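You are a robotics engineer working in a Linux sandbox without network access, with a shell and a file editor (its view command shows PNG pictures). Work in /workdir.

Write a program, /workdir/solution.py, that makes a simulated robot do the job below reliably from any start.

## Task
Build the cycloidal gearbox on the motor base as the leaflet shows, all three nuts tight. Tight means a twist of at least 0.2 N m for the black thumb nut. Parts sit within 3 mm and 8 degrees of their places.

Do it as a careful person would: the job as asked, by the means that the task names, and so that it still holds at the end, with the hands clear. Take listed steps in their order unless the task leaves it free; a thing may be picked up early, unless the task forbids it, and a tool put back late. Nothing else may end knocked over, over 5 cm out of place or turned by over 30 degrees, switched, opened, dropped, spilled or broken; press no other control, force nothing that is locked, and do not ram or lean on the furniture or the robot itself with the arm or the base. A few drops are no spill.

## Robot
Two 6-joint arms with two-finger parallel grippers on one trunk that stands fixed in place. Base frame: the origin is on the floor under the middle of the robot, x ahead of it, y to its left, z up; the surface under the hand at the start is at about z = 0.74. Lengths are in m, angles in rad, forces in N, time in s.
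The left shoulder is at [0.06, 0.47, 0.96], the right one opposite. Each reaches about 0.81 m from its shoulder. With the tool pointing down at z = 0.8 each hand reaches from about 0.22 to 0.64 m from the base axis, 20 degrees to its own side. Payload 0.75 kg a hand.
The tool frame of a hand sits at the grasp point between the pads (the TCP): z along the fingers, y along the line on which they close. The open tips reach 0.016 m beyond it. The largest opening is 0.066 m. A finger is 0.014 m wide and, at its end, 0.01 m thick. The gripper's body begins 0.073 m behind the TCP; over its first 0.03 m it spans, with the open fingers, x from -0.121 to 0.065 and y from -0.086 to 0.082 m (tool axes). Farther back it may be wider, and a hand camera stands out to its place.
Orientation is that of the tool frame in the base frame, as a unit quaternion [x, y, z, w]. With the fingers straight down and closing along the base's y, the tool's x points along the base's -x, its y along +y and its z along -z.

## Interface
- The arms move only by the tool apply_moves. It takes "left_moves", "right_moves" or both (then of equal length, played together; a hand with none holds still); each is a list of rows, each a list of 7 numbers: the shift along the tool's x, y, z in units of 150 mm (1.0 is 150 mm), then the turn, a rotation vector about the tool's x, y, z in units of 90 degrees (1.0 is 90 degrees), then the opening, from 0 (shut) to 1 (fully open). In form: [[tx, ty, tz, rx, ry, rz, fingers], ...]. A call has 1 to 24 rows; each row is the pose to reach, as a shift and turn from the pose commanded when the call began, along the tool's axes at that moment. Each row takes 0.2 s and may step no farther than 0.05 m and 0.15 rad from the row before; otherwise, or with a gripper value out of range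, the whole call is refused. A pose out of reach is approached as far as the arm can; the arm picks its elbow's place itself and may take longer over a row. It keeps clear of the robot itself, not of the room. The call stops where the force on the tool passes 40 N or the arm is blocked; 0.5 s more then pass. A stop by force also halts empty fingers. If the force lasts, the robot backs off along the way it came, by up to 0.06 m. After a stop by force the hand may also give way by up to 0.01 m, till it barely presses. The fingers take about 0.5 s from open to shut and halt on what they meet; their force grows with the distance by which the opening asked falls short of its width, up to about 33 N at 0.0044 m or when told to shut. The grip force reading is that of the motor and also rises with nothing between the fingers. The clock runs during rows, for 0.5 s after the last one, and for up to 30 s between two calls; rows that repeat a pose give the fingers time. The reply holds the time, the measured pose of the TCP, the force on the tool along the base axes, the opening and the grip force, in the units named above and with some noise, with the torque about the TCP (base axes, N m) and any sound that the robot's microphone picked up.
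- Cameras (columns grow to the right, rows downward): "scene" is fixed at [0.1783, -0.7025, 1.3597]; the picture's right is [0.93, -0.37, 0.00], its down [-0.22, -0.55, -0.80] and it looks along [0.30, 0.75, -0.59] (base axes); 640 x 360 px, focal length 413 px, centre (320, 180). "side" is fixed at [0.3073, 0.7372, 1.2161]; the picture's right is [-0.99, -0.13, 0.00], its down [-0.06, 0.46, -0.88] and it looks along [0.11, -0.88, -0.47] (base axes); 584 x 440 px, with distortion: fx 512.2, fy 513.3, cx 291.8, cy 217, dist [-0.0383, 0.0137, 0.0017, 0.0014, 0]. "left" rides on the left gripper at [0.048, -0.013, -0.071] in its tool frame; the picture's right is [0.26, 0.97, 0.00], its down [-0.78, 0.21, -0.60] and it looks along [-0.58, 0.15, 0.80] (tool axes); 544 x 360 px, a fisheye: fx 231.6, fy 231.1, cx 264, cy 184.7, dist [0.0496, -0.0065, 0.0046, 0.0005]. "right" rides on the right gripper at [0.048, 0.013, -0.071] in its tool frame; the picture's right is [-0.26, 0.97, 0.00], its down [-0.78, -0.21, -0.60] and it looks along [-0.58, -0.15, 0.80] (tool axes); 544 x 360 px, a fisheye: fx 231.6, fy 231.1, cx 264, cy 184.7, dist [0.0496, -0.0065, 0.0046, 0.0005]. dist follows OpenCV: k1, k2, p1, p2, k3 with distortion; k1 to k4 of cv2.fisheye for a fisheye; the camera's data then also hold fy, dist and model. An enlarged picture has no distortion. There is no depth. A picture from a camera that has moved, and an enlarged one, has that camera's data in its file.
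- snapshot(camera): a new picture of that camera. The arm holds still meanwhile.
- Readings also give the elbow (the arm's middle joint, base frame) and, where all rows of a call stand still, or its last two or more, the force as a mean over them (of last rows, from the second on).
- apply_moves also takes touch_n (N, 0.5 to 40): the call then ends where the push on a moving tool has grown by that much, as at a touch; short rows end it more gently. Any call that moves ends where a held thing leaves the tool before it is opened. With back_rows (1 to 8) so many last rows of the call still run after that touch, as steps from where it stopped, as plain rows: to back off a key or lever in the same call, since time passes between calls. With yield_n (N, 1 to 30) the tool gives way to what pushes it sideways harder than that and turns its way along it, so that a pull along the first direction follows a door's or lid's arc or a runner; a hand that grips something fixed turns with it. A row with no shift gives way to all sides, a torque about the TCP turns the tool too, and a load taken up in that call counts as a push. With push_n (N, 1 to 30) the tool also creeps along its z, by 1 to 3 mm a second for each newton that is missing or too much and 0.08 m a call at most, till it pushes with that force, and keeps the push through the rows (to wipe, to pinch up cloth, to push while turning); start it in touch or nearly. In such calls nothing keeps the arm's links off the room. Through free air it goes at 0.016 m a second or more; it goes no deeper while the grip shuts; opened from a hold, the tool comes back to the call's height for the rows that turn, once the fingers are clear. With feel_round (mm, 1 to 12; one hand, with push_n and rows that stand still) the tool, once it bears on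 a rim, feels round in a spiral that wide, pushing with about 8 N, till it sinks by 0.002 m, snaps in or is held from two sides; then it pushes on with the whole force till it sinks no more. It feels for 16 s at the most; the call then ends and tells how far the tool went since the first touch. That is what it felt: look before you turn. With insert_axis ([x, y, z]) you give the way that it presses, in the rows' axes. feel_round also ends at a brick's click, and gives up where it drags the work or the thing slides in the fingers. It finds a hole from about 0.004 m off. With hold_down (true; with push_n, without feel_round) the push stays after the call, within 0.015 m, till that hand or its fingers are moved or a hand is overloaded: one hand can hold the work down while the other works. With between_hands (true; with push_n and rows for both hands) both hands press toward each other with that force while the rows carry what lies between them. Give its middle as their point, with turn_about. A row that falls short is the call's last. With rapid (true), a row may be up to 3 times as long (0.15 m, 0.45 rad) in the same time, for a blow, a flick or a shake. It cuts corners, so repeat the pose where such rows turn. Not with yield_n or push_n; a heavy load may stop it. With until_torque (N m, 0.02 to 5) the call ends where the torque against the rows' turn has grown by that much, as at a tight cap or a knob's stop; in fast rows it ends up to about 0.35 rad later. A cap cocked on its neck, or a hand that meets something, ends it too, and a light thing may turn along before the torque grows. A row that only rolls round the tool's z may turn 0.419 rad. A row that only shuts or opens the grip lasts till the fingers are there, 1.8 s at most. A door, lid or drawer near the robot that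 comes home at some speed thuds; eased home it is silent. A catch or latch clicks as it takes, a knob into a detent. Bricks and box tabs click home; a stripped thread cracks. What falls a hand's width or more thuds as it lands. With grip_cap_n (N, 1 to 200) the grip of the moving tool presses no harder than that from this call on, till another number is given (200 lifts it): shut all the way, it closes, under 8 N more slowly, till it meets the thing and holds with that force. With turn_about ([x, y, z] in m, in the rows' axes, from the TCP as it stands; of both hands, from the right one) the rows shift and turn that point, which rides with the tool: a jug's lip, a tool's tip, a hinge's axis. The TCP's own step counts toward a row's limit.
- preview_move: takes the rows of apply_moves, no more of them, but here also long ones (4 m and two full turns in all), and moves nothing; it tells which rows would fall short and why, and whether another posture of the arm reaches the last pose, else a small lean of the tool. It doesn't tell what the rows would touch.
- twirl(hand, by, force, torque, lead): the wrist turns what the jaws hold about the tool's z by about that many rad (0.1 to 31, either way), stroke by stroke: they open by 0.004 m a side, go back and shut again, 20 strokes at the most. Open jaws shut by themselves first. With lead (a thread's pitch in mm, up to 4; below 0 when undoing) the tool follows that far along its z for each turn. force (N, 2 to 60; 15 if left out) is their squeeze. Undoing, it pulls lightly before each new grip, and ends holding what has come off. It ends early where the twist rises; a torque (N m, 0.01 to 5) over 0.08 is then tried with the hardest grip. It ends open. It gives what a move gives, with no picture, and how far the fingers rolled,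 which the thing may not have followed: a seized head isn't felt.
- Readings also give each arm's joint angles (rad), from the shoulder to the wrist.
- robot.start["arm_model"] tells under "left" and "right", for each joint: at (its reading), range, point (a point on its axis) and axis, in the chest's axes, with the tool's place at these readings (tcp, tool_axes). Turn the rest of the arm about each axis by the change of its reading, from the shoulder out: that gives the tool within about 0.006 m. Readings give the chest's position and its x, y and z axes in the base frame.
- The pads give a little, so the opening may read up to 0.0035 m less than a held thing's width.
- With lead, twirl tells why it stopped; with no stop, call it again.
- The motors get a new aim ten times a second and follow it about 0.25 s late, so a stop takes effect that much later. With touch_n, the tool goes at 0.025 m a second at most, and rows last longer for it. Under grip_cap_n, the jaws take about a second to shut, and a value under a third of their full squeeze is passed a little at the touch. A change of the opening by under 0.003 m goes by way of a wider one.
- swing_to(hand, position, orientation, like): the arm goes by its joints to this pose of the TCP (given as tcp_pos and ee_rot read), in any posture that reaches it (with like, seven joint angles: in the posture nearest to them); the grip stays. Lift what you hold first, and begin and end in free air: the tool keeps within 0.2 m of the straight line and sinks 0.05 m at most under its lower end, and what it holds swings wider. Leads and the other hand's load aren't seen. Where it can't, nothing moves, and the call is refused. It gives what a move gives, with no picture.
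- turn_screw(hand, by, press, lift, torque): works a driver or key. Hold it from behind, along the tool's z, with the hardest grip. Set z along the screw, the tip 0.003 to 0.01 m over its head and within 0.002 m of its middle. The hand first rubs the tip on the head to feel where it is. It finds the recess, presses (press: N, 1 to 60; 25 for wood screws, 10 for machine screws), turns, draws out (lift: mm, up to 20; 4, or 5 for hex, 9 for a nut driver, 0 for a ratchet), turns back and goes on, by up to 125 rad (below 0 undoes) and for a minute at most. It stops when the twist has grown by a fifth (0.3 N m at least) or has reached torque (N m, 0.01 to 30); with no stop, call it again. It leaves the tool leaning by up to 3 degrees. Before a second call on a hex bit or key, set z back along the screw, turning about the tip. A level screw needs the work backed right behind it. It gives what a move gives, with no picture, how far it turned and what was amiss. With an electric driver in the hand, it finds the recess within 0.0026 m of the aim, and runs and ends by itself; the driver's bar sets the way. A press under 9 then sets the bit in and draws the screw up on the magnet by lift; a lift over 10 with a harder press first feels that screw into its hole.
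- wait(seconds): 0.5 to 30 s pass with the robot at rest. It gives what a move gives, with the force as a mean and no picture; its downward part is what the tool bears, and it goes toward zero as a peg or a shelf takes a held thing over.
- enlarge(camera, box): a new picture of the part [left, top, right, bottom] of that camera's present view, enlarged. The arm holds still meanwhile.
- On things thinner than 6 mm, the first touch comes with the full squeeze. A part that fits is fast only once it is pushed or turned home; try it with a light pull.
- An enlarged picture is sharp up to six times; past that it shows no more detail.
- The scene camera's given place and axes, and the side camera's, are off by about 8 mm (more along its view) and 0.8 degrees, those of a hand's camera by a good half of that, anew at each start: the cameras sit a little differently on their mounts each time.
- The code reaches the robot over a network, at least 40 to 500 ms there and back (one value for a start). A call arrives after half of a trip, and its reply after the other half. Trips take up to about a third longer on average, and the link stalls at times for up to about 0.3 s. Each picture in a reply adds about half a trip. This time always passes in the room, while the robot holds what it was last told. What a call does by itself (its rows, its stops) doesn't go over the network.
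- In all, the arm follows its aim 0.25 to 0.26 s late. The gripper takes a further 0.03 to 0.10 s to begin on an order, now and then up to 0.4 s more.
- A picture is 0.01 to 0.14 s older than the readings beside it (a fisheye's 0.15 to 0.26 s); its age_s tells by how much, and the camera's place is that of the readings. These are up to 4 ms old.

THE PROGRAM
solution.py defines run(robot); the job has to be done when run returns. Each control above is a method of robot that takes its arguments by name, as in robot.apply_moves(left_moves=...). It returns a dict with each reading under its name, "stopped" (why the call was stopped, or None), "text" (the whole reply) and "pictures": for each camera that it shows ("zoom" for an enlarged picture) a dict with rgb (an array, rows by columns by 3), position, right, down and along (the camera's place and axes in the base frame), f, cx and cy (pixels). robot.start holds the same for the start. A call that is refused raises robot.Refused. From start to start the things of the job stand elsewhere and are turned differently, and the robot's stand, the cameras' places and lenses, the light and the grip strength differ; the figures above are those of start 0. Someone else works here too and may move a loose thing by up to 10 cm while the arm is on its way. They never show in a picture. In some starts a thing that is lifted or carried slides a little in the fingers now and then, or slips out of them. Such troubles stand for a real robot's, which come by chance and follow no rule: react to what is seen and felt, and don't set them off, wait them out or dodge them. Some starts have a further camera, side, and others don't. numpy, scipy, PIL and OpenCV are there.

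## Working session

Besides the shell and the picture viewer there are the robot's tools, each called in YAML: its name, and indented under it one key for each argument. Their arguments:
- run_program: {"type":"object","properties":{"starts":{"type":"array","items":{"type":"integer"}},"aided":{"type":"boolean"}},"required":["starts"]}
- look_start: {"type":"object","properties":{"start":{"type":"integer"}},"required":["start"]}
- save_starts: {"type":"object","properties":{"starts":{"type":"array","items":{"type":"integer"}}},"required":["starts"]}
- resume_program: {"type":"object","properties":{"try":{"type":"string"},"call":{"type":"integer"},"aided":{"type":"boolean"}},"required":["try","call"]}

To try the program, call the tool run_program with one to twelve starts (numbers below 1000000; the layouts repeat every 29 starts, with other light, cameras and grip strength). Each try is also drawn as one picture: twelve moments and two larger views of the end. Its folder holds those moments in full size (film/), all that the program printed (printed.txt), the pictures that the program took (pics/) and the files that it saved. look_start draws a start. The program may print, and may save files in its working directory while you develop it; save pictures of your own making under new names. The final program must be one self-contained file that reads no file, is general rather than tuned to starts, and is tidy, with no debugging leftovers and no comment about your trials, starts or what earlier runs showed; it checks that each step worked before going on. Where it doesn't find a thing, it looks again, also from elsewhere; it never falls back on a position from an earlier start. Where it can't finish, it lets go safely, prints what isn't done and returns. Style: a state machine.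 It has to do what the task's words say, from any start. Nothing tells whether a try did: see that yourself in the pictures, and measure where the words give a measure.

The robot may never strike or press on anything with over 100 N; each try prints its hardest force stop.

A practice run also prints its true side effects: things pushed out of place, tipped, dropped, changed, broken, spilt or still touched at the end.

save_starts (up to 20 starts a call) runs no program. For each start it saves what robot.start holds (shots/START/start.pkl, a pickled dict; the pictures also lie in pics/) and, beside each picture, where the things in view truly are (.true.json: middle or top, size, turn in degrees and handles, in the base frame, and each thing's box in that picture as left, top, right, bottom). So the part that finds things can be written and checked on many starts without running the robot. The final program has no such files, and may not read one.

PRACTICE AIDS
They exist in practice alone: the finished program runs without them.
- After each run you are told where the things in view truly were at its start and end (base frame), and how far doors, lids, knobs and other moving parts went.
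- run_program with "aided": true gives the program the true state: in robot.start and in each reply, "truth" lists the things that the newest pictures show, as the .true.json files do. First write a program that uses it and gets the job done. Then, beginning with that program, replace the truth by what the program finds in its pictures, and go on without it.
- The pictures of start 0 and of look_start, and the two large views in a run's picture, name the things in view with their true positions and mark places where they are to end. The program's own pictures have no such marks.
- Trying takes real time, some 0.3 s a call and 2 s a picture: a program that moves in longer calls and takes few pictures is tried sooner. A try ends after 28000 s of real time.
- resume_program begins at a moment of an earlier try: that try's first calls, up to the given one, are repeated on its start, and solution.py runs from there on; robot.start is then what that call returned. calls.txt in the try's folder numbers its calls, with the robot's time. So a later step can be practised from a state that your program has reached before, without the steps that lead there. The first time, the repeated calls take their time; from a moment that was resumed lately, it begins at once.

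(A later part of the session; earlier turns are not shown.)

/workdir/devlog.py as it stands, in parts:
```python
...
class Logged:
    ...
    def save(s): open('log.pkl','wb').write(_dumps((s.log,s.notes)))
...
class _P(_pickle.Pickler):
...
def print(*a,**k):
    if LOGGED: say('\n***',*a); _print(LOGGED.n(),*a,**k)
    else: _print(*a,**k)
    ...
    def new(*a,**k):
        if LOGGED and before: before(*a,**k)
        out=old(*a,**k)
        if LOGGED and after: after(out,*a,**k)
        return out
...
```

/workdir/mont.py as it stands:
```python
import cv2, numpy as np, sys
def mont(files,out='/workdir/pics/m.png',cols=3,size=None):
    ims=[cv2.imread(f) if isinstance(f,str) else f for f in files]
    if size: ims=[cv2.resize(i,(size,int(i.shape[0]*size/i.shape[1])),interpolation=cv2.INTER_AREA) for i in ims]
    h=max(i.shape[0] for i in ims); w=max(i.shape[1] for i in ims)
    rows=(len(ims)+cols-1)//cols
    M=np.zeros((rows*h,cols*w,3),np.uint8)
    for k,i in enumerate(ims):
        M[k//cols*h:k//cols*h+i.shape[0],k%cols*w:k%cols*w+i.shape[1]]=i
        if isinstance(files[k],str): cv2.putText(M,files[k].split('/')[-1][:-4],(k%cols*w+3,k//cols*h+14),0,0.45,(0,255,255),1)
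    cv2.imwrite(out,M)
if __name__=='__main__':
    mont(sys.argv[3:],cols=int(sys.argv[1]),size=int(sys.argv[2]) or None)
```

```bash
cd /workdir; ls runs/050_start32/pics | grep png | sort -n | tail -75 | tr '\n' ' '; cat src/f_plan.py
```

```text
935_right.png 936_zoom.png 937_zoom.png 940_right.png 941_zoom.png 944_right.png 946_right.png 948_right.png 950_right.png 953_left.png 954_zoom.png 957_left.png 958_zoom.png 961_left.png 963_left.png 965_left.png 968_left.png 972_zoom.png 974_zoom.png 976_zoom.png 978_zoom.png 983_right.png 984_zoom.png 985_zoom.png 988_right.png 989_zoom.png 992_right.png 994_right.png 997_right.png 999_right.png 1003_left.png 1004_zoom.png 1007_left.png 1008_zoom.png 1011_left.png 1013_left.png 1015_left.png 1017_left.png 1022_zoom.png 1024_zoom.png 1033_right.png 1034_zoom.png 1035_zoom.png 1038_right.png 1039_zoom.png 1042_right.png 1044_right.png 1047_right.png 1049_right.png 1052_left.png 1053_zoom.png 1056_left.png 1057_zoom.png 1060_left.png 1062_left.png 1064_left.png 1066_left.png 1070_zoom.png 1072_zoom.png 1074_zoom.png 1083_right.png 1084_zoom.png 1085_zoom.png 1089_right.png 1090_zoom.png 1093_right.png 1095_right.png 1097_right.png 1099_right.png 1102_left.png 1103_zoom.png 1106_left.png 1107_zoom.png 1110_left.png 1112_left.png 

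# ---------------------------------------------------------------- room for the hand

class Room:
    """What stands at the station, as points, and the tool poses at which something has gone wrong."""

    def __init__(self, station, points, mishaps):
        self.origin, self.points, self.mishaps = np.r_[station[:2], TABLE], points, mishaps

    def doubt(self, tool):
        ways = [tool.minus(mishap) / [0.02, 0.02, 0.1, 0.3, 0.3, 0.3] for mishap in self.mishaps]
        return 0.8 * sum(np.exp(-way @ way) for way in ways)

    def free_places(self, radius):
        """Places on the table that leave room round a part, the handiest first."""
        places = self.origin + grid(0.24, 0.02)
        places = places[abs(places[:, 0] - self.origin[0] + 0.005) < 0.16 - radius / 2]
        gaps = np.array([length(self.points[:, :2] - place[:2]).min() for place in places]) - radius
        chosen = []
        for k in np.argsort(length(places[:, :2] - [0.33, 0]) - 5 * np.minimum(gaps, 0.04)):
            if gaps[k] > 0.015 and all(length(places[k] - other) > 0.07 for other in chosen):
                chosen.append(places[k])
        return chosen


class Hand:
    """The hand's bulk at one opening."""

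    def __init__(self, width):
        pieces = [*finger_hulls(width), *BODY]
        planes = [np.unique(ConvexHull(piece).equations.round(6), axis=0) for piece in pieces]
        self.firsts = np.cumsum([0] + [len(faces) for faces in planes[:-1]])
        self.planes, self.corners = np.concatenate(planes), np.concatenate(pieces)

    def crowding(self, room, tool):
        """A cost that rises steeply as the hand nears a thing, the table or the station's bounds."""
        points = tool.inverse()(room.points)
        near = points[(abs(points - [-0.02, 0, -0.11]) < [0.11, 0.09, 0.14]).all(1)]
        ahead, aside, up = (tool(self.corners) - room.origin).T
        heights = near @ self.planes[:, :3].T + self.planes[:, 3]
        things = np.maximum.reduceat(heights, self.firsts, 1).min(initial=min(up.min() + 0.004, 0.014))
        leaflet = (0.22 - ahead) * 0.87 + up * 0.5
        neighbours = np.maximum(0.35 - abs(aside), up - 0.22)
        bounds = min(leaflet.min(), neighbours.min())
        return np.exp(min(2 - things / 0.002, 9)) + np.exp(min(-1 - bounds / 0.015, 9))


# ---------------------------------------------------------------- choosing grips

HEADINGS = np.arange(36) * np.pi / 18
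TILTS = np.arange(-2, 11) / 10
OPEN_BY, RELEASE_BY = 0.012, 0.005
REGRIP_COST = 1.5


def grip_on(kind, heading, tilt, rise=0.0):
    """The tool's pose in the axes of the part that it grips."""
    axes = leaning(heading, tilt)
    return Pose(UP * (kind.grip_height + 0.003 * abs(tilt) + rise) - axes @ TIP * MM, axes)


def open_width(kind, skew):
    """How wide the fingers open to get round a part that lies askew to them by this sine."""
    return kind.grip_width + OPEN_BY + 0.025 * abs(skew)


def cheapest(ways):
    return min(ways, key=lambda way: way[0], default=(np.inf, None))


def spun(steps):
    return Pose(R=rot_z(HEADINGS[steps]))


class Stance:
    """A part at one pose, with the cost of each grip on it by arm, tilt and heading.

    onward is what it costs to go on from here, for each turn that the part may be put down in."""

    def __init__(self, arms, room, kind, pose, is_seat=False):
        self.room, self.pose, self.is_seat = room, pose, is_seat
        self.hand = Hand(kind.grip_width + (RELEASE_BY if is_seat else OPEN_BY))
        grips = [[grip_on(kind, heading, tilt) for heading in HEADINGS] for tilt in TILTS]
        self.costs = np.array([[[self.cost(arm, grip) for grip in row] for row in grips] for arm in arms])
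        self.onward = np.where(np.arange(len(HEADINGS)) * kind.symmetry % len(HEADINGS) == 0, 0, np.inf)

    def cost(self, arm, grip):
        tool = self.pose @ grip
        strain = arm.strain(tool)
        if strain == np.inf:
            return strain
        slant = np.arccos(np.clip(-tool.R[2, 2], -1, 1))
        poor_view = 2 * slant ** 2 + 4 * max(0, tool.R[2, 0]) + 25 * self.is_seat * max(0, slant - 0.4) ** 2
        return (strain + 0.3 * arm.strain(tool.shifted(UP * 0.07)) + poor_view
                + self.hand.crowding(self.room, tool) + self.room.doubt(tool))

    def turned(self, steps):
        """The costs for the part turned by so many heading steps."""
        return np.roll(self.costs, -steps, -1)

    def prospects(self):
        """For each grip, the least cost of putting the part here and going on."""
        return np.min([self.turned(steps) + cost for steps, cost in enumerate(self.onward)], 0)


class Route:
    """Where a part may be carried: to its seat, or where that is awkward to a stop on the table for a new grip."""

    def __init__(self, arms, room, kind, seat):
        self.arms, self.room, self.kind = arms, room, kind
        self.seat = Stance(arms, room, kind, seat, is_seat=True)
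        self.ends, self.has_stops = [self.seat], False

    def add_stops(self):
        for place in [] if self.has_stops else self.room.free_places(self.kind.radius)[:6]:
            stop, prospects = Stance(self.arms, self.room, self.kind, Pose(place)), self.seat.prospects()
            stop.onward = [REGRIP_COST + min((stop.turned(k) + prospects).min(), 99) for k in range(len(HEADINGS))]
            self.ends.append(stop)
        self.has_stops = True

    def avoid_seat(self, source):
        """Leaves only places on the table: the stops, and as a last resort the one that the part came from."""
        self.add_stops()
        source.onward += 10
        self.ends = [end for end in [*self.ends, source] if end.pose.p[2] < TABLE + PLATE / 2]

    def choose_grip(self, start, arm_there=None):
        """The arm and the grip to take the part with. An arm that is there already rather stays as it is."""
        if arm_there:
            axes = start.pose.R.T @ arm_there.tool.R
            start.costs += [[[0.1 * length(turn_of(leaning(heading, tilt) @ axes.T)) if arm is arm_there else 0.5
                              for heading in HEADINGS] for tilt in TILTS] for arm in self.arms]
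        if (start.costs + self.seat.prospects()).min() > 3:
            self.add_stops()
        ways = [(start.costs + end.turned(steps) + cost, end, steps)
                for end in self.ends for steps, cost in enumerate(end.onward)]
        costs, end, steps = min(ways, key=lambda way: way[0].min(), default=(np.array(np.inf), None, 0))
        if costs.min() == np.inf:
            raise Trouble("the %s is out of reach" % self.kind.name)
        which, row, column = np.unravel_index(costs.argmin(), costs.shape)
        arm, first = self.arms[which], np.array([HEADINGS[column], TILTS[row], 0.0])

        def total(x):
            grip = grip_on(self.kind, *x)
            return min(start.cost(arm, grip) + end.cost(arm, spun(steps) @ grip) + 200 * x[2], 1e5)

        highest = self.kind.height - self.kind.grip_height - 0.007
        best = minimize(total, first, method="Nelder-Mead", bounds=[(None, None), (None, None), (0, highest)],
                        options={"initial_simplex": first + np.r_[[[0, 0, 0]], np.diag([0.08, 0.05, highest / 2])],
                                 "maxfev": 80})
        if best.fun > 60:
            raise Trouble("there is no room to grip the %s" % self.kind.name)
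        return arm, grip_on(self.kind, *best.x)

    def choose_goal(self, arm, grip):
        """For the grip as it turned out: the part's turn on its seat, or None and its pose at a stop."""
        for _ in range(2):
            ways = [(end.cost(arm, spun(steps) @ grip) + cost, end, spun(steps))
                    for end in self.ends for steps, cost in enumerate(end.onward) if cost < np.inf]
            cost, end, spin = min(ways, key=lambda way: way[0], default=(np.inf, None, None))
            if cost < 5:
                break
            self.add_stops()
        if cost > 200:
            raise Trouble("there is no place to put the %s" % self.kind.name)
        return (spin, None) if end.is_seat else (None, end.pose @ spin)


class Righting:
    """Carries a toppled part to a free place and stands it up, or lays it down there so that another grip can."""

    TILTS = np.arange(-7, 10) / 10
    # Where the hand has no room in line with the part, it can come askew to a roller or banked about another part.
    IN_LINE = [(0, 0)]
    ASKEW = IN_LINE + [(angle, 0) for angle in (-0.4, 0.4, -0.8, 0.8)]
    BANKED = IN_LINE + [(0, angle) for angle in (-0.3, 0.3, -0.55, 0.55)]

    def __init__(self, arms, room, thing):
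        self.arms, self.room, self.thing, self.kind = arms, room, thing, thing.kind
        self.places, self.known = room.free_places(self.kind.radius)[:6], {}

    def remembered(self, key, reckon):
            self.known[key] = reckon()

    def hand(self, skew):
        return self.remembered(abs(skew), lambda: Hand(open_width(self.kind, np.sin(skew))))

    def cost(self, arm, tool, skew=0):
        strain = arm.strain(tool) + 0.3 * arm.strain(tool.shifted(UP * 0.07))
        if strain == np.inf:
            return strain
        return strain + self.hand(skew).crowding(self.room, tool) + self.room.doubt(tool) + 2 * (1 + tool.R[2, 2])

    def reach_for(self, pose, axes, skew):
        """The tool's pose with the fingertips as far past the part's axis as what it lies on allows, and how far."""
        middle = pose(UP * (self.kind.grip_height + (0.007 if self.kind is FLANGE else 0.0035) - 0.009 * abs(skew)))
        tips = abs(axes[2, :2]) @ [0.005, open_width(self.kind, 0) / 2]
        depth = min((middle[2] - self.kind.footing(pose)[2] - 0.001 - tips) / -axes[2, 2], 0.004)
        return Pose(middle + axes @ (UP * depth - TIP * MM), axes), depth

    def grips(self, lying, slants=None):
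        """Each way to take the part: cost, arm, grip and the part's pose. Either end of a roller may be its top."""
        brim = self.kind.points[length(self.kind.points[:, :2]) > self.kind.grip_width / 2 + MM]
        on_end = abs(lying.R[2, 2]) > 0.99
        slants = slants or (self.IN_LINE if on_end else self.ASKEW if self.kind is ROLLER else self.BANKED)
        for pose in (lying, lying @ Pose(UP * self.kind.height, rot_y(np.pi)))[:2 if self.kind is ROLLER else 1]:
            headings = HEADINGS if on_end else (pose.bearing, pose.bearing + np.pi)
            own_bulk = Room(self.room.origin, pose(brim), [])
            for arm, heading, tilt, (skew, bank) in itertools.product(self.arms, headings, self.TILTS, slants):
                tool, depth = self.reach_for(pose, turn(pose.R[:, 2] * bank) @ leaning(heading + skew, tilt), skew)
                cost = self.cost(arm, tool, skew) + 8 * abs(skew + bank) + 8 * abs(bank) * max(0, 3 - depth / MM)
                if len(brim) and cost < np.inf:
                    cost += self.hand(0).crowding(own_bulk, tool)
                yield cost, arm, pose.inverse() @ tool, pose

    def goals(self, arm, grip, leans):
        """The poses with one of some leans in which this grip can put the part down, with their costs."""
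        upright = np.arctan2(-grip.R[2, 0], -grip.R[2, 2])
        tilts = [tilt for lean in leans for tilt in wrap(upright + np.unique([-lean, lean])) if abs(tilt) < 1.15]
        goals = [self.kind.resting(place, leaning(heading, tilt) @ grip.R.T)
                 for tilt, place, heading in itertools.product(tilts, self.places, HEADINGS[::2])]
        return [(self.cost(arm, goal @ grip), goal) for goal in goals]

    def stand_up(self, arm, grip):
        """The least cost of standing the part up, and its pose. All but a roller rock back from a slight lean."""
        def reckon():
            goals = self.goals(arm, grip, [0] if self.kind is ROLLER else [0, 0.2])
            return cheapest((cost + 10 * goal.lean, goal) for cost, goal in goals)

        return self.remembered((arm, *grip.R[2].round(2)), reckon)

    def prospect(self, lying):
        """What it will cost to get the part on its foot from a pose."""
        def reckon():
            direct = [] if lying.lean > 3 else [way for way in self.grips(lying, self.IN_LINE) if way[0] < 10]
            return min([10 + 3 * lying.lean] + [cost + self.stand_up(arm, grip)[0] for cost, arm, grip, _ in direct])

        return self.remembered((*self.kind.middle(lying).round(2), *lying.R[:, 2].round(1)), reckon)

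    def put_down(self, arm, grip):
        """The least cost of putting the part down with this grip and going on, and its pose then."""
        best = self.stand_up(arm, grip)
        if best[0] > 2 * REGRIP_COST + 2:
            for cost, goal in sorted(self.goals(arm, grip, self.kind.rests), key=lambda way: way[0]):
                if cost + 2 * REGRIP_COST + 2 < best[0]:
                    best = cheapest([best, (cost + 2 * REGRIP_COST + self.prospect(goal), goal)])
        return best

    def choose_grip(self, start, arm_there=None):
        """The arm and the grip to take the part with. An arm that is there already rather stays as it is."""
        def change(arm, tool):
            return 0.3 * length(tool.minus(arm.tool)[3:]) if arm is arm_there else float(bool(arm_there))

        ways = [(cost + change(arm, pose @ grip), arm, squared(grip.inverse()).inverse(), grip, pose)
                for cost, arm, grip, pose in self.grips(start.pose) if cost < 60]
        best = cheapest((cost + self.stand_up(arm, shut)[0], arm, grip, pose) for cost, arm, shut, grip, pose in ways)
        for cost, arm, shut, grip, pose in sorted(ways, key=lambda way: way[0]):
            if cost + 2 * REGRIP_COST + 3 < min(best[0], 60):
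                onward = self.remembered((*shut.R[2].round(2), arm), lambda: self.put_down(arm, shut)[0])
                best = cheapest([best, (cost + onward, arm, grip, pose)])
        if best[0] > 60:
            raise Trouble("there is no room to grip the fallen %s" % self.kind.name)
        self.thing.pose = best[3]
        return best[1:3]

    def choose_goal(self, arm, grip):
        cost, goal = self.put_down(arm, grip)
        if cost > 200:
            raise Trouble("there is no place to put the %s" % self.kind.name)
        return None, goal


class Spanner:
    """The arm, and its most upright poses, to swing so far either way about a nut that will be tight at a point."""

    def __init__(self, arms, home, swing):
        self.home, ways = home, []
        for self.arm, self.tilt in itertools.product(arms, np.arange(0, 0.95, 0.02)):
            poses = [self.hovering(), *(self.tightening(angle).shifted(UP * 0.01) for angle in (-swing, swing))]
            ways.append((sum(map(self.arm.strain, poses)) + 20 * self.tilt ** 2, self.arm, self.tilt))
        cost, self.arm, self.tilt = min(ways, key=lambda way: way[0])
        if cost == np.inf:
            raise Trouble("a stud is out of reach")

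    def pose(self, angle, grip_height, tip_height):
        """The tool's axis crosses the nut's at one height over its foot, and the fingertips are at another."""
        axes = leaning(self.arm.heading(self.home) - angle, self.tilt)
        beyond = (grip_height - tip_height) / np.cos(self.tilt)
        return Pose(self.home + UP * grip_height + axes[:, 2] * (beyond - TIP[2] * MM), axes)

    def spinning(self):
        """For rolling the wrist, with the open fingers clear of the cover all round."""
        return self.pose(0, 0.0135, 0.0075 + 0.007 * self.tilt)

    def spinning_ends(self):
        """How high over its seat the nut gets too low for the fingers of a leaning hand to hold it all round."""
        return max(0.0, 0.02 * self.tilt - 0.0047)

    def tightening(self, angle):
        """For a firm grip, turned clockwise about the nut's own axis."""
        return self.pose(angle, 0.0105, 0.004 + 0.005 * self.tilt)

    def hovering(self):
        return self.pose(0, 0.0135, 0.0085).shifted(UP * 0.025)
```

```bash
cd /workdir; python3 - <<'E'
import glob,re,os
from PIL import Image,ImageDraw
fs=[f for f in glob.glob('runs/050_start32/pics/*.png')]
fs.sort(key=lambda f:int(os.path.basename(f).split('_')[0]))
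calls=[l.split() for l in open('runs/050_start32/calls.txt')]
pc=[c for c in calls if c[-1] in('enlarge','snapshot')]
print(len(fs),len(pc))
# zooms directly followed by grip
sel=[f for f in fs if int(os.path.basename(f).split('_')[0])>=780 and 'zoom' in f]
print(len(sel))
W=200
sheet=Image.new('RGB',(W*9,W*((len(sel)+8)//9)))
for k,f in enumerate(sel):
    im=Image.open(f).convert('RGB').resize((W,W)); ImageDraw.Draw(im).text((3,3),os.path.basename(f),fill=(255,255,0))
    sheet.paste(im,(k%9*W,k//9*W))
sheet.save('/tmp/s32.png'); print(sheet.size)
E
```

```text
300 296
46
(1800, 1200)
```

View /tmp/s32.png

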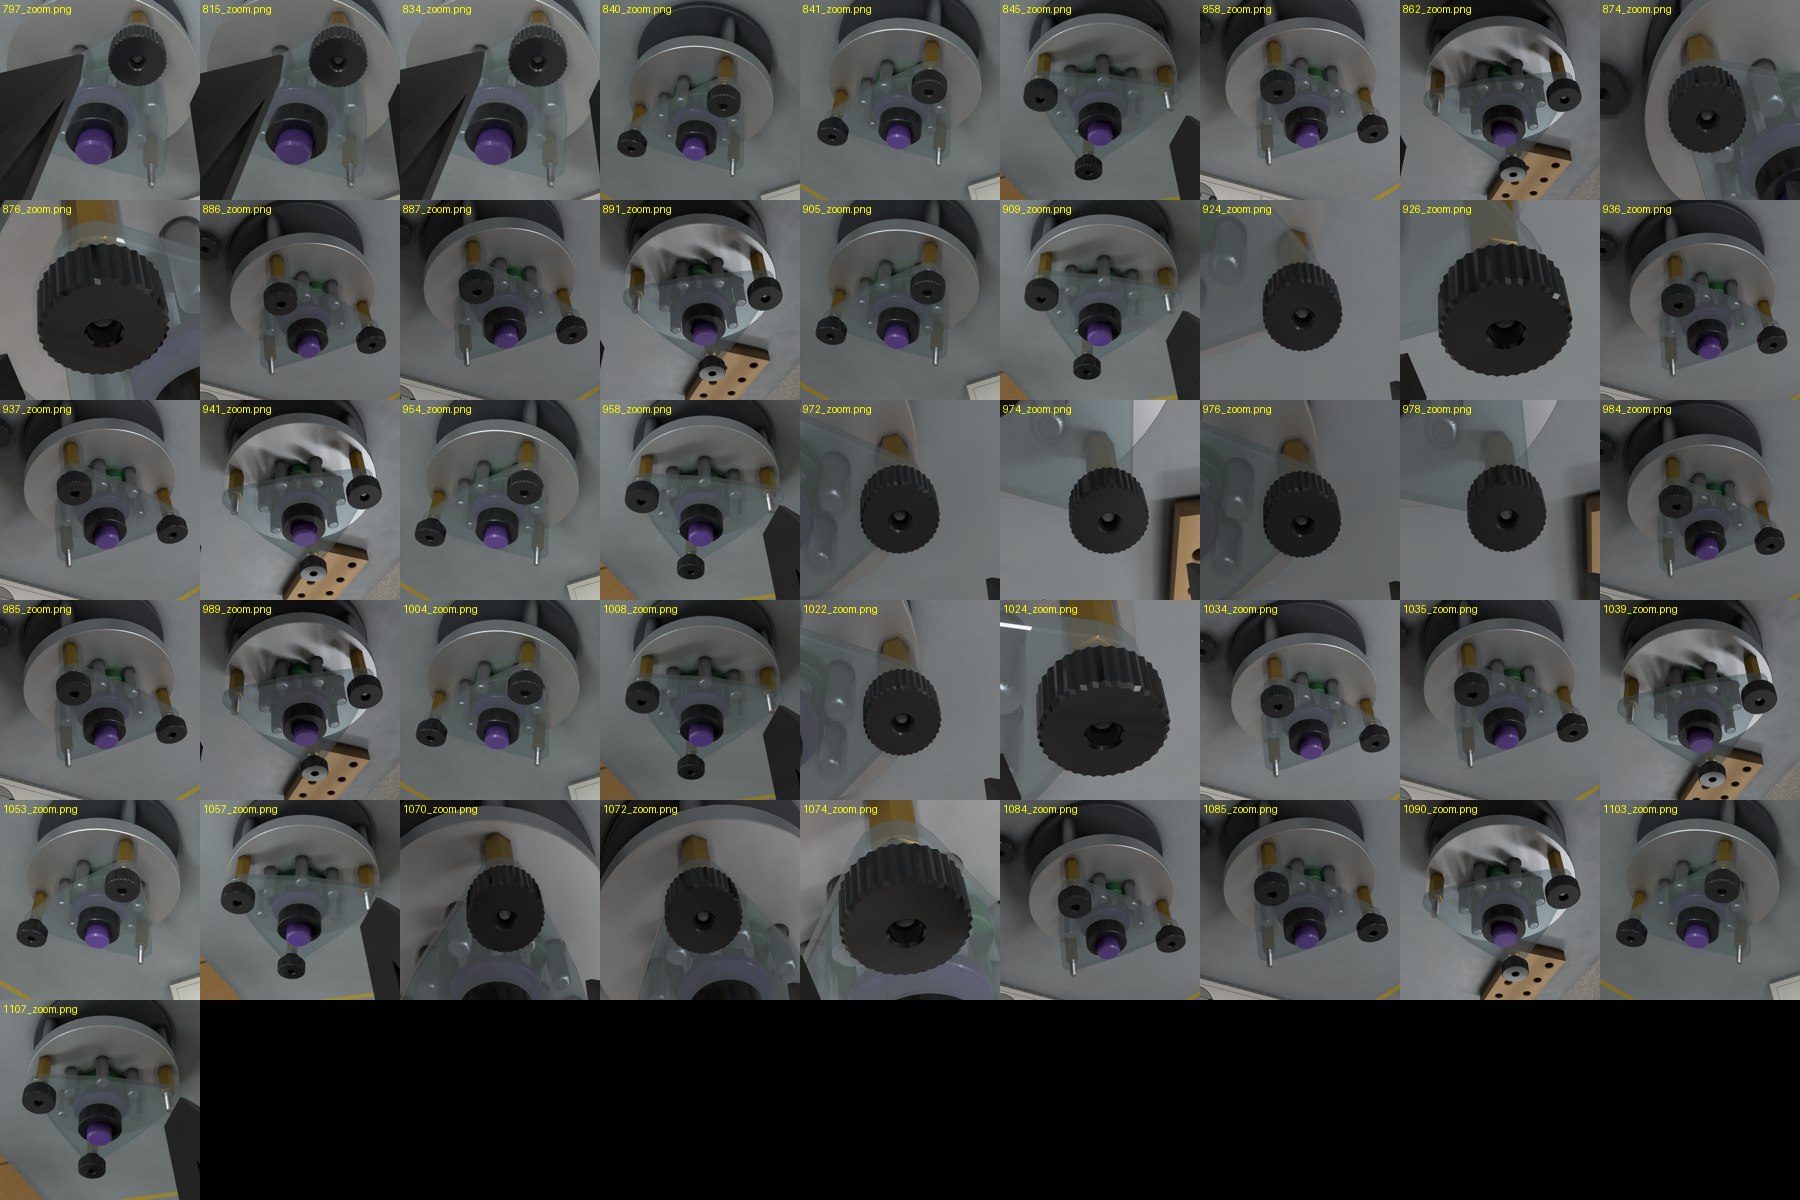

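```bash
cd /workdir; cat src/e_find.py; sed -n 1,200p src/c_shapes.py | grep -n "class \|def \|NUT" 
```

```text
# ---------------------------------------------------------------- finding things

# How far off, in mm, an edge may lie in each round of a close fit.
FINE = (1, 0.6, 0.3, 0.15)


def find_ring(view):
    """Looks all over a view for the base's ring of seven dark holes."""
    step = 0.002
    plane = np.stack(np.meshgrid(np.arange(0.15, 0.8, step), np.arange(-0.45, 0.45, step), TABLE + PLATE,
                                 indexing="ij"), -1)[:, :, 0]
    pixels = view.project(plane)
    top = view.sample(view.tones(), pixels).mean(-1)
    dark = (np.clip(cv2.GaussianBlur(top, (0, 0), 4) - cv2.GaussianBlur(top, (0, 0), 1.3), -0.1, 0.15)
            * view.shows(pixels))
    dark -= cv2.GaussianBlur(dark, (0, 0), 4)
    rings = []
    for size in (0.92, 0.96, 1.0, 1.04, 1.08):
        for yaw in np.arange(-4, 5) * 2 * np.pi / 63:
            holes = np.round(HOLES @ rot_z(yaw)[:2, :2].T * size * MM / step).astype(int)
            darkness = np.array([np.roll(dark, -hole, (0, 1)) for hole in holes])
            darkness = darkness.mean(0) - 0.7 * darkness.std(0)
            middle = plane.reshape(-1, 3)[darkness.argmax()]
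            rings.append((darkness.max(), Pose(view.pose.p + (middle - view.pose.p) / size, rot_z(yaw))))
    return max(rings, key=lambda found: found[0])[1]


def fit_base(view, ring):
    """The ring of holes is the same after a seventh of a turn: the posts tell which turn is right."""
    fits = [Fit(BASE, [view], ring @ Pose(R=rot_z(k * 2 * np.pi / 7)), [0.01] * 3 + [0.06] * 3,
                (2.5, 2, 1.5, 1, 0.7, 0.4)) for k in range(7)]
    return max(fits, key=lambda fit: fit.score)


def fit_roughly_known(view, shape, guesses, reach):
    """Fits the base within reach of one of some guesses."""
    guess = scan(shape, [view], guesses, grid(reach, 0.003), 0.003)[0]
    guess = Fit(shape, [view], guess, [0.01] * 3 + [0.05] * 3, (3, 2.5, 2, 1.5, 1, 0.7)).pose
    return Fit(shape, [view], guess, [0.005] * 3 + [0.03] * 3, (0.7, 0.4, 0.25))


def fit_gearbox(view, shape, guess, solids):
    """Fits the base with all that is on it. Where it fits badly or has moved, it is also sought round about."""
    def refined(pose):
        return Fit(shape, [view], pose, [0.004] * 3 + [0.015] * 3, (2.5, 2, 1.5, 1, 0.6, 0.3, 0.2), solids)

    near = refined(guess)
    if near.score > 0.55 and length(near.pose.p - guess.p) < 0.003:
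        return near
    turns = [guess @ Pose(R=rot_z(angle)) for angle in np.arange(-5, 6) * 0.04]
    far = refined(scan(shape, [view], turns, grid(0.015, 0.002), 0.0015, solids)[0])
    return far if far.score > near.score + 0.01 else near


def find_fingers(arm):
    """Fits the fingertips in their own hand's camera."""
    view = arm.photograph((arm.tool(UP * 0.012), arm.width / 2 + 0.014))
    view.pose = arm.mount()
    view.covered[:] = 0
    shape = fingers_shape(arm.width)
    shifts = np.concatenate([grid(0.014, 0.001) + [0, 0, z] for z in np.arange(-0.018, 0.019, 0.0015)])
    guess = scan(shape, [view], [Pose()], shifts, 0.001)[0]
    return view, Fit(shape, [view], guess, [0.005] * 3 + [0.01] * 3, (1, 0.6, 0.3, 0.2))


def fit_turned(view, kind, fit, spread, solids):
    """The fit, or a new one where the part's marks show clearly better at another turn about its axis."""
    marks, poses = kind.shape.marks(), [fit.pose @ spin for spin in kind.spins(0.03)]
    votes = [edge_votes(view, marks, pose, grid(0.0003, 0.0003), 0.0003, solids, 400) for pose in poses]
    scores = np.array([(strength - 0.15 * count).max() for strength, count in votes])
    if scores.max() < scores[0] + max(3, 0.25 * scores.max()):
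        return fit
    return Fit(kind.shape, [view], poses[scores.argmax()], spread, FINE[1:], solids)


def prior_along(axes, spread):
    """The prior of a fit whose spreads hold along these axes."""
    axes = np.kron(np.eye(2), axes)
    return axes @ np.diag(np.power(spread, -2)) @ axes.T


def fit_resting(view, thing, reach, solids):
    """Fits a part that rests within reach of where it is thought to be."""
    kind, wobble = thing.kind, 0.05 if thing.toppled else 0.01
    spread = np.array([0.003, 0.003, 0.002, wobble, wobble, 0.001])
    pose = scan(kind.shape, [view], [thing.pose], grid(reach, 0.001), 0.001, solids)[0]
    if kind.symmetry:
        pose = Fit(kind.shape, [view], pose, prior_along(pose.R, spread), (1, 0.6), solids).pose
        pose = scan(kind.shape, [view], [pose @ spin for spin in kind.spins(0.07)],
                    grid(0.001, 0.0005), 0.0004, solids)[0]
        spread[5] = 0.1
    prior = prior_along(pose.R, spread)
    fits = [Fit(kind.shape, [view], pose, prior, FINE, solids)]
    if kind is ROLLER and thing.toppled:
        fits += [Fit(kind.shape, [view], guess, prior, FINE[1:], solids) for guess in poses_beside(view, pose, solids)]
    return fit_turned(view, kind, max(fits, key=lambda fit: fit.score), prior, solids)


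def poses_beside(view, pose, solids):
    """A lying roller is easily taken for its shadow or its gleam: the likeliest pose in each lane beside it."""
    for shift in np.arange(-8, 9) * 0.0015:
        footing = ROLLER.footing(pose) + np.r_[polar(shift, pose.bearing + np.pi / 2), 0]
        poses = [ROLLER.resting(footing, rot_z(angle) @ pose.R) for angle in np.arange(-2, 3) * 0.05]
        yield scan(ROLLER.shape, [view], poses, np.outer(np.arange(-8, 9) * MM, pose.R[:, 2]), 0.0004, solids)[0]


def fit_fallen(view, thing, reach, solids):
    """Fits a part that may have come to rest in another way than it is thought to."""
    kind, fits = thing.kind, [fit_resting(view, thing, reach, solids)]
    for group in kind.attitudes(0.13, thing.pose.bearing if thing.toppled else np.pi) if kind.rests else ():
        poses = [kind.resting(kind.footing(thing.pose), axes) for axes in group]
        pose = scan(kind.shape, [view], poses, grid(reach, 0.0012), 0.001, solids)[0]
        fits.append(fit_resting(view, Thing(kind, pose), 0.002, solids))
    return max(fits, key=lambda fit: fit.score + 0.01 * fit.pose.R[:, 2] @ thing.pose.R[:, 2])


def squared(held):
    """A part's pose in the tool's axes once the fingers have shut on it and turned it square to themselves."""
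    axis = held.R[:, 2] * [1, 0, 1] / length(held.R[::2, 2])
    height = (TIP * MM - held.p) @ held.R[:, 2]
    axes = turn(np.cross([0, 1, 0], axis) * np.arcsin(held.R[1, 2])) @ held.R
    return Pose(held(UP * height) * [1, 0, 1] - axis * height, axes)


def fit_gripped(view, kind, tool, held, solids, skew):
    """Fits a gripped part. It can have slid, or swung about the fingers' closing line, but is hardly askew."""
    guess = tool @ squared(held)
    axes = np.array([np.cross(tool.R[:, 1], guess.R[:, 2]), tool.R[:, 1], guess.R[:, 2]]).T
    prior = prior_along(axes, [0.002, 0.0004, 0.002, skew, 0.04, 0.05 if kind.symmetry else 0.001])
    pivot = Pose(UP * kind.grip_height)
    swung = [(guess @ pivot).nudged(np.r_[0, 0, 0, axes[:, 1] * angle]) @ pivot.inverse()
             for angle in np.arange(-9, 10) * 0.06]
    slides = grid(0.008, 0.001)[:, [0, 2, 1]] * [0.6, 0, 1] @ axes.T
    slid = sorted((scan(kind.shape, [view], [pose], slides, 0.0005, solids) for pose in swung),
                  key=lambda found: -found[1])
    fits = [Fit(kind.shape, [view], pose, prior, FINE, solids) for pose, _ in [(guess, 0), *slid[:4]]]
    best = max(fits, key=lambda fit: fit.score - length(fit.pose.minus(guess).reshape(2, 3)) @ [4, 0.2])
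    return fit_turned(view, kind, best, prior, solids)


def fit_seated(view, kind, seat, solids):
    """Fits a part that is on its seat, or stuck somewhere above it."""
    raised = scan(kind.shape, [view], [seat], np.arange(-0.008, 0.03, 0.0005)[:, None] * seat.R[:, 2],
                  0.0005, solids)[0]
    spread = [0.0003, 0.0003, 0.002, 0.01, 0.01, 0.02 if kind.symmetry else 0.001]
    fits = [Fit(kind.shape, [view], pose, spread, (1, 0.6, 0.3, 0.2), solids) for pose in (seat, raised)]
    return max(fits, key=lambda fit: fit.score - 5 * length(fit.pose.p - seat.p))


def match_upright(views, kind, footing, reach, solids):
    """How clearly a part's edges show near a footing in views from afar, and in which pose."""
    poses = [Pose(footing) @ spin for spin in kind.spins(7 if kind is CAM else 0.15)]
    pose, score = scan(kind.shape, views, poses, grid(reach, 0.0015), 0.001, solids)
    return score / kind.clarity, pose


def match_toppled(views, kind, footing, reach, solids):
    """The same for a part that has fallen over. Edges that go on beyond its ends belong to something else."""
    poses = [kind.resting(footing, axes) for group in list(kind.attitudes(5 * MM / kind.size))[1:] for axes in group]
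    pose = scan(kind.shape, views[:4], poses, grid(reach, 0.003), 0.002, solids, 50)[0]
    poses = [kind.resting(kind.footing(pose), rot_z(k * 2 * MM / kind.size) @ pose.R) for k in (-1, 0, 1)]
    pose, score = scan(kind.shape, views, poses, grid(0.003, 0.001), 0.001, solids)
    ends = np.outer([-2.2, 2.2], np.r_[polar(kind.size, pose.bearing), 0])
    return (score - max(scan(kind.shape, views, [pose], ends, 0.001, solids)[1], 0)) / kind.clarity, pose


def find_on_gearbox(views, seats, base, solids):
    """The best fit, in close views, of a part that may have fallen onto the gearbox or into one of its seats."""
    kind, fits = seats[0].kind, []
    matches = [match(views, kind, footing, 0.011, solids) for footing in base(grid(0.062, 0.015) + UP * seats[0].floor)
               for match in (match_upright, match_toppled)[:2 if kind.rests else 1]]
    poses = [pose for _, pose in sorted(matches, key=lambda found: -found[0])[:5]]
    for seat in seats:
        rises = np.arange(-0.006, seat.entry - seat.pose.p[2] + 0.003, 0.001)[:, None] * UP
        poses.append(scan(kind.shape, views, [base @ seat.pose @ spin for spin in kind.spins(0.1)],
                          rises, 0.001, solids)[0])
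    for pose in poses:
        prior = prior_along(pose.R, [0.003, 0.003, 0.003, 0.1, 0.1, 0.1 if kind.symmetry else 0.001])
        fits.append(Fit(kind.shape, views, pose, prior, (1.5, 1, 0.6, 0.3), solids))
    return max(fits, key=lambda fit: fit.certainty)


class TableTop:
    """What some views show on the table. Their median, seen from straight above, tells where to look closer."""

    STEP = 0.002
    WOOD = np.array([0.23, 0.01, -0.35])

    def __init__(self, views, station, solids):
        self.views, self.solids = views, solids
        xs, ys = np.arange(-0.215, 0.275, self.STEP), np.arange(-0.345, 0.415, self.STEP)
        self.places = np.stack(np.meshgrid(station[0] + xs, station[1] + ys, TABLE + 0.013, indexing="ij"), -1)[:, :, 0]
        layers, details = [], []
        for view in views:
            pixels = view.project(self.places)
            seen = view.shows(pixels) & (length(self.places - view.pose.p) < 0.55)
            seen[seen] = ~hidden(self.places[seen], view.pose.p, solids[:1])
            tones = view.sample(view.tones(), pixels)
            layers.append(np.ma.array(tones - np.median(tones[seen], 0), mask=np.repeat(~seen, 3)))
            detail = cv2.GaussianBlur(length(tones - cv2.GaussianBlur(tones, (0, 0), 2.5)), (0, 0), 1.5)
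            details.append(np.ma.array(detail, mask=cv2.erode(np.uint8(seen), np.ones((7, 7))) == 0))
        self.tones, self.detail = (np.float32(np.ma.median(np.ma.array(maps), 0).filled(0))
                                   for maps in (layers, details))
        self.clutter = self.find_clutter()

    def find_clutter(self):
        """Points on top of wooden things, such as the roller holder, and of the neighbours' orange ones."""
        red, green, blue = np.moveaxis(self.tones, -1, 0)
        wood, orange = (np.uint8(length(self.tones - self.WOOD) < 0.22),
                        np.uint8((red > green + 0.45) & (green > blue + 0.4)))
        for operation in (cv2.MORPH_CLOSE, cv2.MORPH_OPEN):
            wood = cv2.morphologyEx(wood, operation, np.ones((9, 9)), borderValue=0)
        return np.concatenate([self.places[::3, ::3][cv2.dilate(mask, np.ones((3, 3)))[::3, ::3] > 0] + UP * rise
                               for mask, rise in ((wood, 0.005), (orange, 0.005), (orange, 0.015))])

    def peaks(self, image, radius, allowed=True):
        """Places where an image is higher than at a radius to all sides, the most marked first."""
        shifts = np.round(polar((radius + 0.011) / self.STEP, np.arange(6) * np.pi / 6)).astype(int)
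        around = [(np.roll(image, shift, (0, 1)) + np.roll(image, -shift, (0, 1))) / 2 for shift in shifts]
        marked = np.float32(image - np.sort(around, 0)[-2:].mean(0))
        peaks = (marked == cv2.dilate(marked, np.ones((9, 9)))) & (marked > 0.08) & allowed
        peaks = np.pad(peaks[3:-6, 3:-10], ((3, 6), (3, 10)))
        return self.places[peaks][np.argsort(-marked[peaks])]

    def tinted_spots(self, kind):
        tones = cv2.GaussianBlur(self.tones, (0, 0), kind.grip_width / 3 / self.STEP)
        shade = np.clip((tones - kind.tint).mean(-1, keepdims=True), -0.4, 0)
        alike = length(tones - shade - kind.tint) < max(0.6, 0.5 * length(kind.tint))
        return self.peaks(tones @ kind.tint / (kind.tint @ kind.tint), kind.radius, alike)

    def busy_spots(self, kind):
        return self.peaks(cv2.GaussianBlur(np.log(self.detail + 0.01), (0, 0), kind.size / 4 / self.STEP), kind.size)

    def matches(self, kind, taken, spots, match):
        """Clarities and poses of a kind at spots that no other thing takes. A small part counts for less on clutter."""
        for spot in [spot for spot in spots
                     if length(taken[:, :2] - spot[:2]).min() > 0.008][:4 + int(0.18 / kind.radius)]:
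            views = [view for view in self.views
                     if view.shows(view.project(spot[None]))[0] and not hidden(spot[None], view.pose.p, self.solids)[0]]
            views = sorted(views, key=lambda view: length(view.pose.p - spot))[:6]
            if views:
                clarity, pose = match(views, kind, np.r_[spot[:2], TABLE], 0.005 + kind.height / 5, self.solids)
                cluttered = (length(self.clutter[:, :2] - kind.middle(pose)[:2]).min(initial=1)
                             < 0.008 + 0.007 * pose.lean)
                yield clarity * (0.75 - 0.15 * pose.lean.clip(0, 1) if cluttered and kind.radius < 0.02 else 1), pose

    def standing(self, kind, taken):
        return list(self.matches(kind, taken, self.tinted_spots(kind), match_upright))

    def lying(self, kind, taken, losses):
        """A toppled part counts for more near a place where one was lost, and for less in a wrong hue."""
        for clarity, pose in self.matches(kind, taken, self.busy_spots(kind), match_toppled) if kind.rests else ():
            middle = kind.middle(pose)
            nearness = max((np.exp(-(length((place - middle)[:2]) / 0.13) ** 2) for place in losses), default=0.5)
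            tone = self.tones.reshape(-1, 3)[length(self.places - middle).argmin()] - kind.tint
            yield clarity * (0.7 + 0.9 * nearness) * (1 if length(tone - tone.mean()) < 0.4 else 0.6), pose


def clearest(kind, matches, refuted, least):
    """The distinct things among some matches, best first. One counts for less each time that a look has refuted it."""
    def credit(found):
        return found[0] * 0.75 ** sum(other.kind is kind and length(other.pose.p - found[1].p) < 0.012
                                      for other in refuted)

    things = []
    for clarity, pose in sorted(matches, key=credit, reverse=True):
        apart = all(length(kind.middle(pose) - kind.middle(thing.pose)) > kind.radius + 0.008 for thing in things)
        if apart and credit((clarity, pose)) > least:
            things.append(Thing(kind, pose))
    return things
12:def base_shape():
23:def roller_shape():
27:def cam_shape():
38:def disc_shape():
48:def flange_shape():
56:def cover_shape():
69:def nut_shape():
74:def rings(drums, spacing=0.007):
86:class Kind:
93:    def __init__(self, name, shape, drums, grip_radius, grip_height, symmetry, tint, clarity, share, rests=()):
101:    def middle(self, pose):
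104:    def spins(self, step):
108:    def attitudes(self, step, heading=np.pi):
118:    def footing(self, pose):
122:    def resting(self, footing, axes):
125:    def settled(self, pose):
144:NUT = Kind("nut", nut_shape(), [(0, 0, 13, 0, 16.5)], 13, 8, 0, (-1.0, -1.0, -1.0), 0.6, 0.65, (0.87, np.pi / 2, np.pi))
145:KINDS = (COVER, DISC, FLANGE, CAM, NUT, ROLLER)
148:class Thing:
151:    def __init__(self, kind, pose):
155:    def toppled(self):
158:    def points(self):
161:    def ball(self, margin):
165:class Seat:
169:    def __init__(self, kind, place, height, entry, floor, drop=2.8, yaw=0.0):
173:    def holds(self, pose):
180:def leaflet_steps():
187:            [Seat(NUT, post, 40, 47, 34) for post in POSTS]]
191:NUT_HOME, NUT_PITCH = 0.034, 0.001
194:def standing(place, yaw):
```

```bash
cd /workdir; python3 - <<'E'
import glob,re,os
from PIL import Image,ImageDraw
fs=[f for f in glob.glob('runs/050_start32/pics/*.png')]
fs.sort(key=lambda f:int(os.path.basename(f).split('_')[0]))
sel=[f for f in fs if 836<=int(os.path.basename(f).split('_')[0])<=872 and 'zoom' not in f]
print([os.path.basename(f) for f in sel])
sheet=Image.new('RGB',(544*3,360*((len(sel)+2)//3)))
for k,f in enumerate(sel):
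    im=Image.open(f).convert('RGB'); ImageDraw.Draw(im).text((3,3),os.path.basename(f),fill=(255,255,0))
    sheet.paste(im,(k%3*544,k//3*360))
sheet.save('/tmp/s32b.png'); print(sheet.size)
E
cat runs/050_start32/pics/839_left.json; cat dev.py | head -60
```

```text
['839_left.png', '844_left.png', '848_left.png', '850_left.png', '852_left.png', '854_left.png', '857_right.png', '861_right.png', '865_right.png', '867_right.png', '869_right.png', '871_right.png']
(1632, 1440)
{"position": [0.2392, 0.1655, 1.076], "right": [0.6575, 0.7512, -0.0581], "down": [0.4162, -0.2978, 0.8592], "along": [0.6281, -0.5891, -0.5084], "f": 231.6, "cx": 264.0, "cy": 184.7, "fy": 231.1, "dist": [0.0496, -0.0065, 0.0046, 0.0005], "model": "fisheye", "age_s": 0.201}import pickle,glob,os,sys,time
for f in sorted(glob.glob('/workdir/src/[a-h]_*.py')): exec(compile(open(f).read(),f,'exec'))
exec(open('/workdir/devlog.py').read())
from mont import mont
np.set_printoptions(suppress=True,precision=4,linewidth=200)
def draw(view,items,k=1,g=0.7,solids=()):
    im=(255*(view.rgb[:,:,::-1]/255.)**g).astype(np.uint8); im=cv2.resize(im,None,fx=k,fy=k,interpolation=cv2.INTER_CUBIC)
    for n,(shape,pose) in enumerate(items):
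        for u in outline_in(view,shape,pose,solids)[1]: cv2.circle(im,tuple(np.round(((u+.5)*k-.5)*16).astype(int).tolist()),14,[(0,0,255),(0,255,255),(255,255,0),(255,0,255)][n%4],-1,cv2.LINE_AA,4)
    return im
def crop(im,view,p,r,k=1,size=500):
    u=(view.project(p)+.5)*k; R=r*view.scale(p)*k
    return cv2.warpAffine(im,np.array([[size/2/R,0,size/2-u[0]*size/2/R],[0,size/2/R,size/2-u[1]*size/2/R]]),(size,size),flags=cv2.INTER_LINEAR)
def load(run):
    d=glob.glob(f'/workdir/runs/{run:03d}_*')[0] if isinstance(run,int) else run
    log,notes=_loads(d+'/log.pkl'); fs=sorted(glob.glob(d+'/pics/*.png'),key=lambda f:int(os.path.basename(f).split('_')[0])); 
    first=[f for f in fs if os.path.basename(f).startswith('000_')]; rest=fs[len(fs)-sum(len(l[2].get('pictures') or {}) for l in log[1:]):]; i=0
    for n,(name,k,r,t) in enumerate(log):
        for cam,p in (r.get('pictures') or {}).items():
            if n==0: p['file']=d+f'/pics/000_{cam}.png'
            else: p['file']=rest[i]; i+=1
    return log,notes
def pic(log,n,cam=None):
    P=log[n][2]['pictures']; p=dict(P[cam] if cam else list(P.values())[0]); p['rgb']=cv2.imread(p['file'])[:,:,::-1]; return p
loads=_loads

def noted(run,tags=None):
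    log,notes=load(run); out=[]
    for n in notes:
        if 'view' in n and (tags is None or n['tag'] in tags):
            k=n['n']
            while not log[k][2].get('pictures'): k-=1
            v=View(pic(log,k),n['view'][0]); v.q,v.width,v.turn=n['view'][1:4]; v.note=n; v.call=k
            if len(n['view'])>4: v.covered=cv2.imdecode(n['view'][4],0)
            out.append(v)
    return out
def shot(v,size=400,items=None,r=None,k=2):
    items=items or [(getattr(s,'shape',s),p) for s,p in v.note['items']]
    kind,p=v.note['items'][-1]; h=getattr(kind,'height',0); r=r or max(getattr(kind,'radius',.068),h/2)*1.25
    im=crop(draw(v,items,k),v,p(UP*h/2),r,k,size); cv2.putText(im,'%d %s'%(v.call,v.note['tag']),(2,12),0,.45,(0,255,255)); return im
if 'Job' not in globals():
    class Job: pass
```

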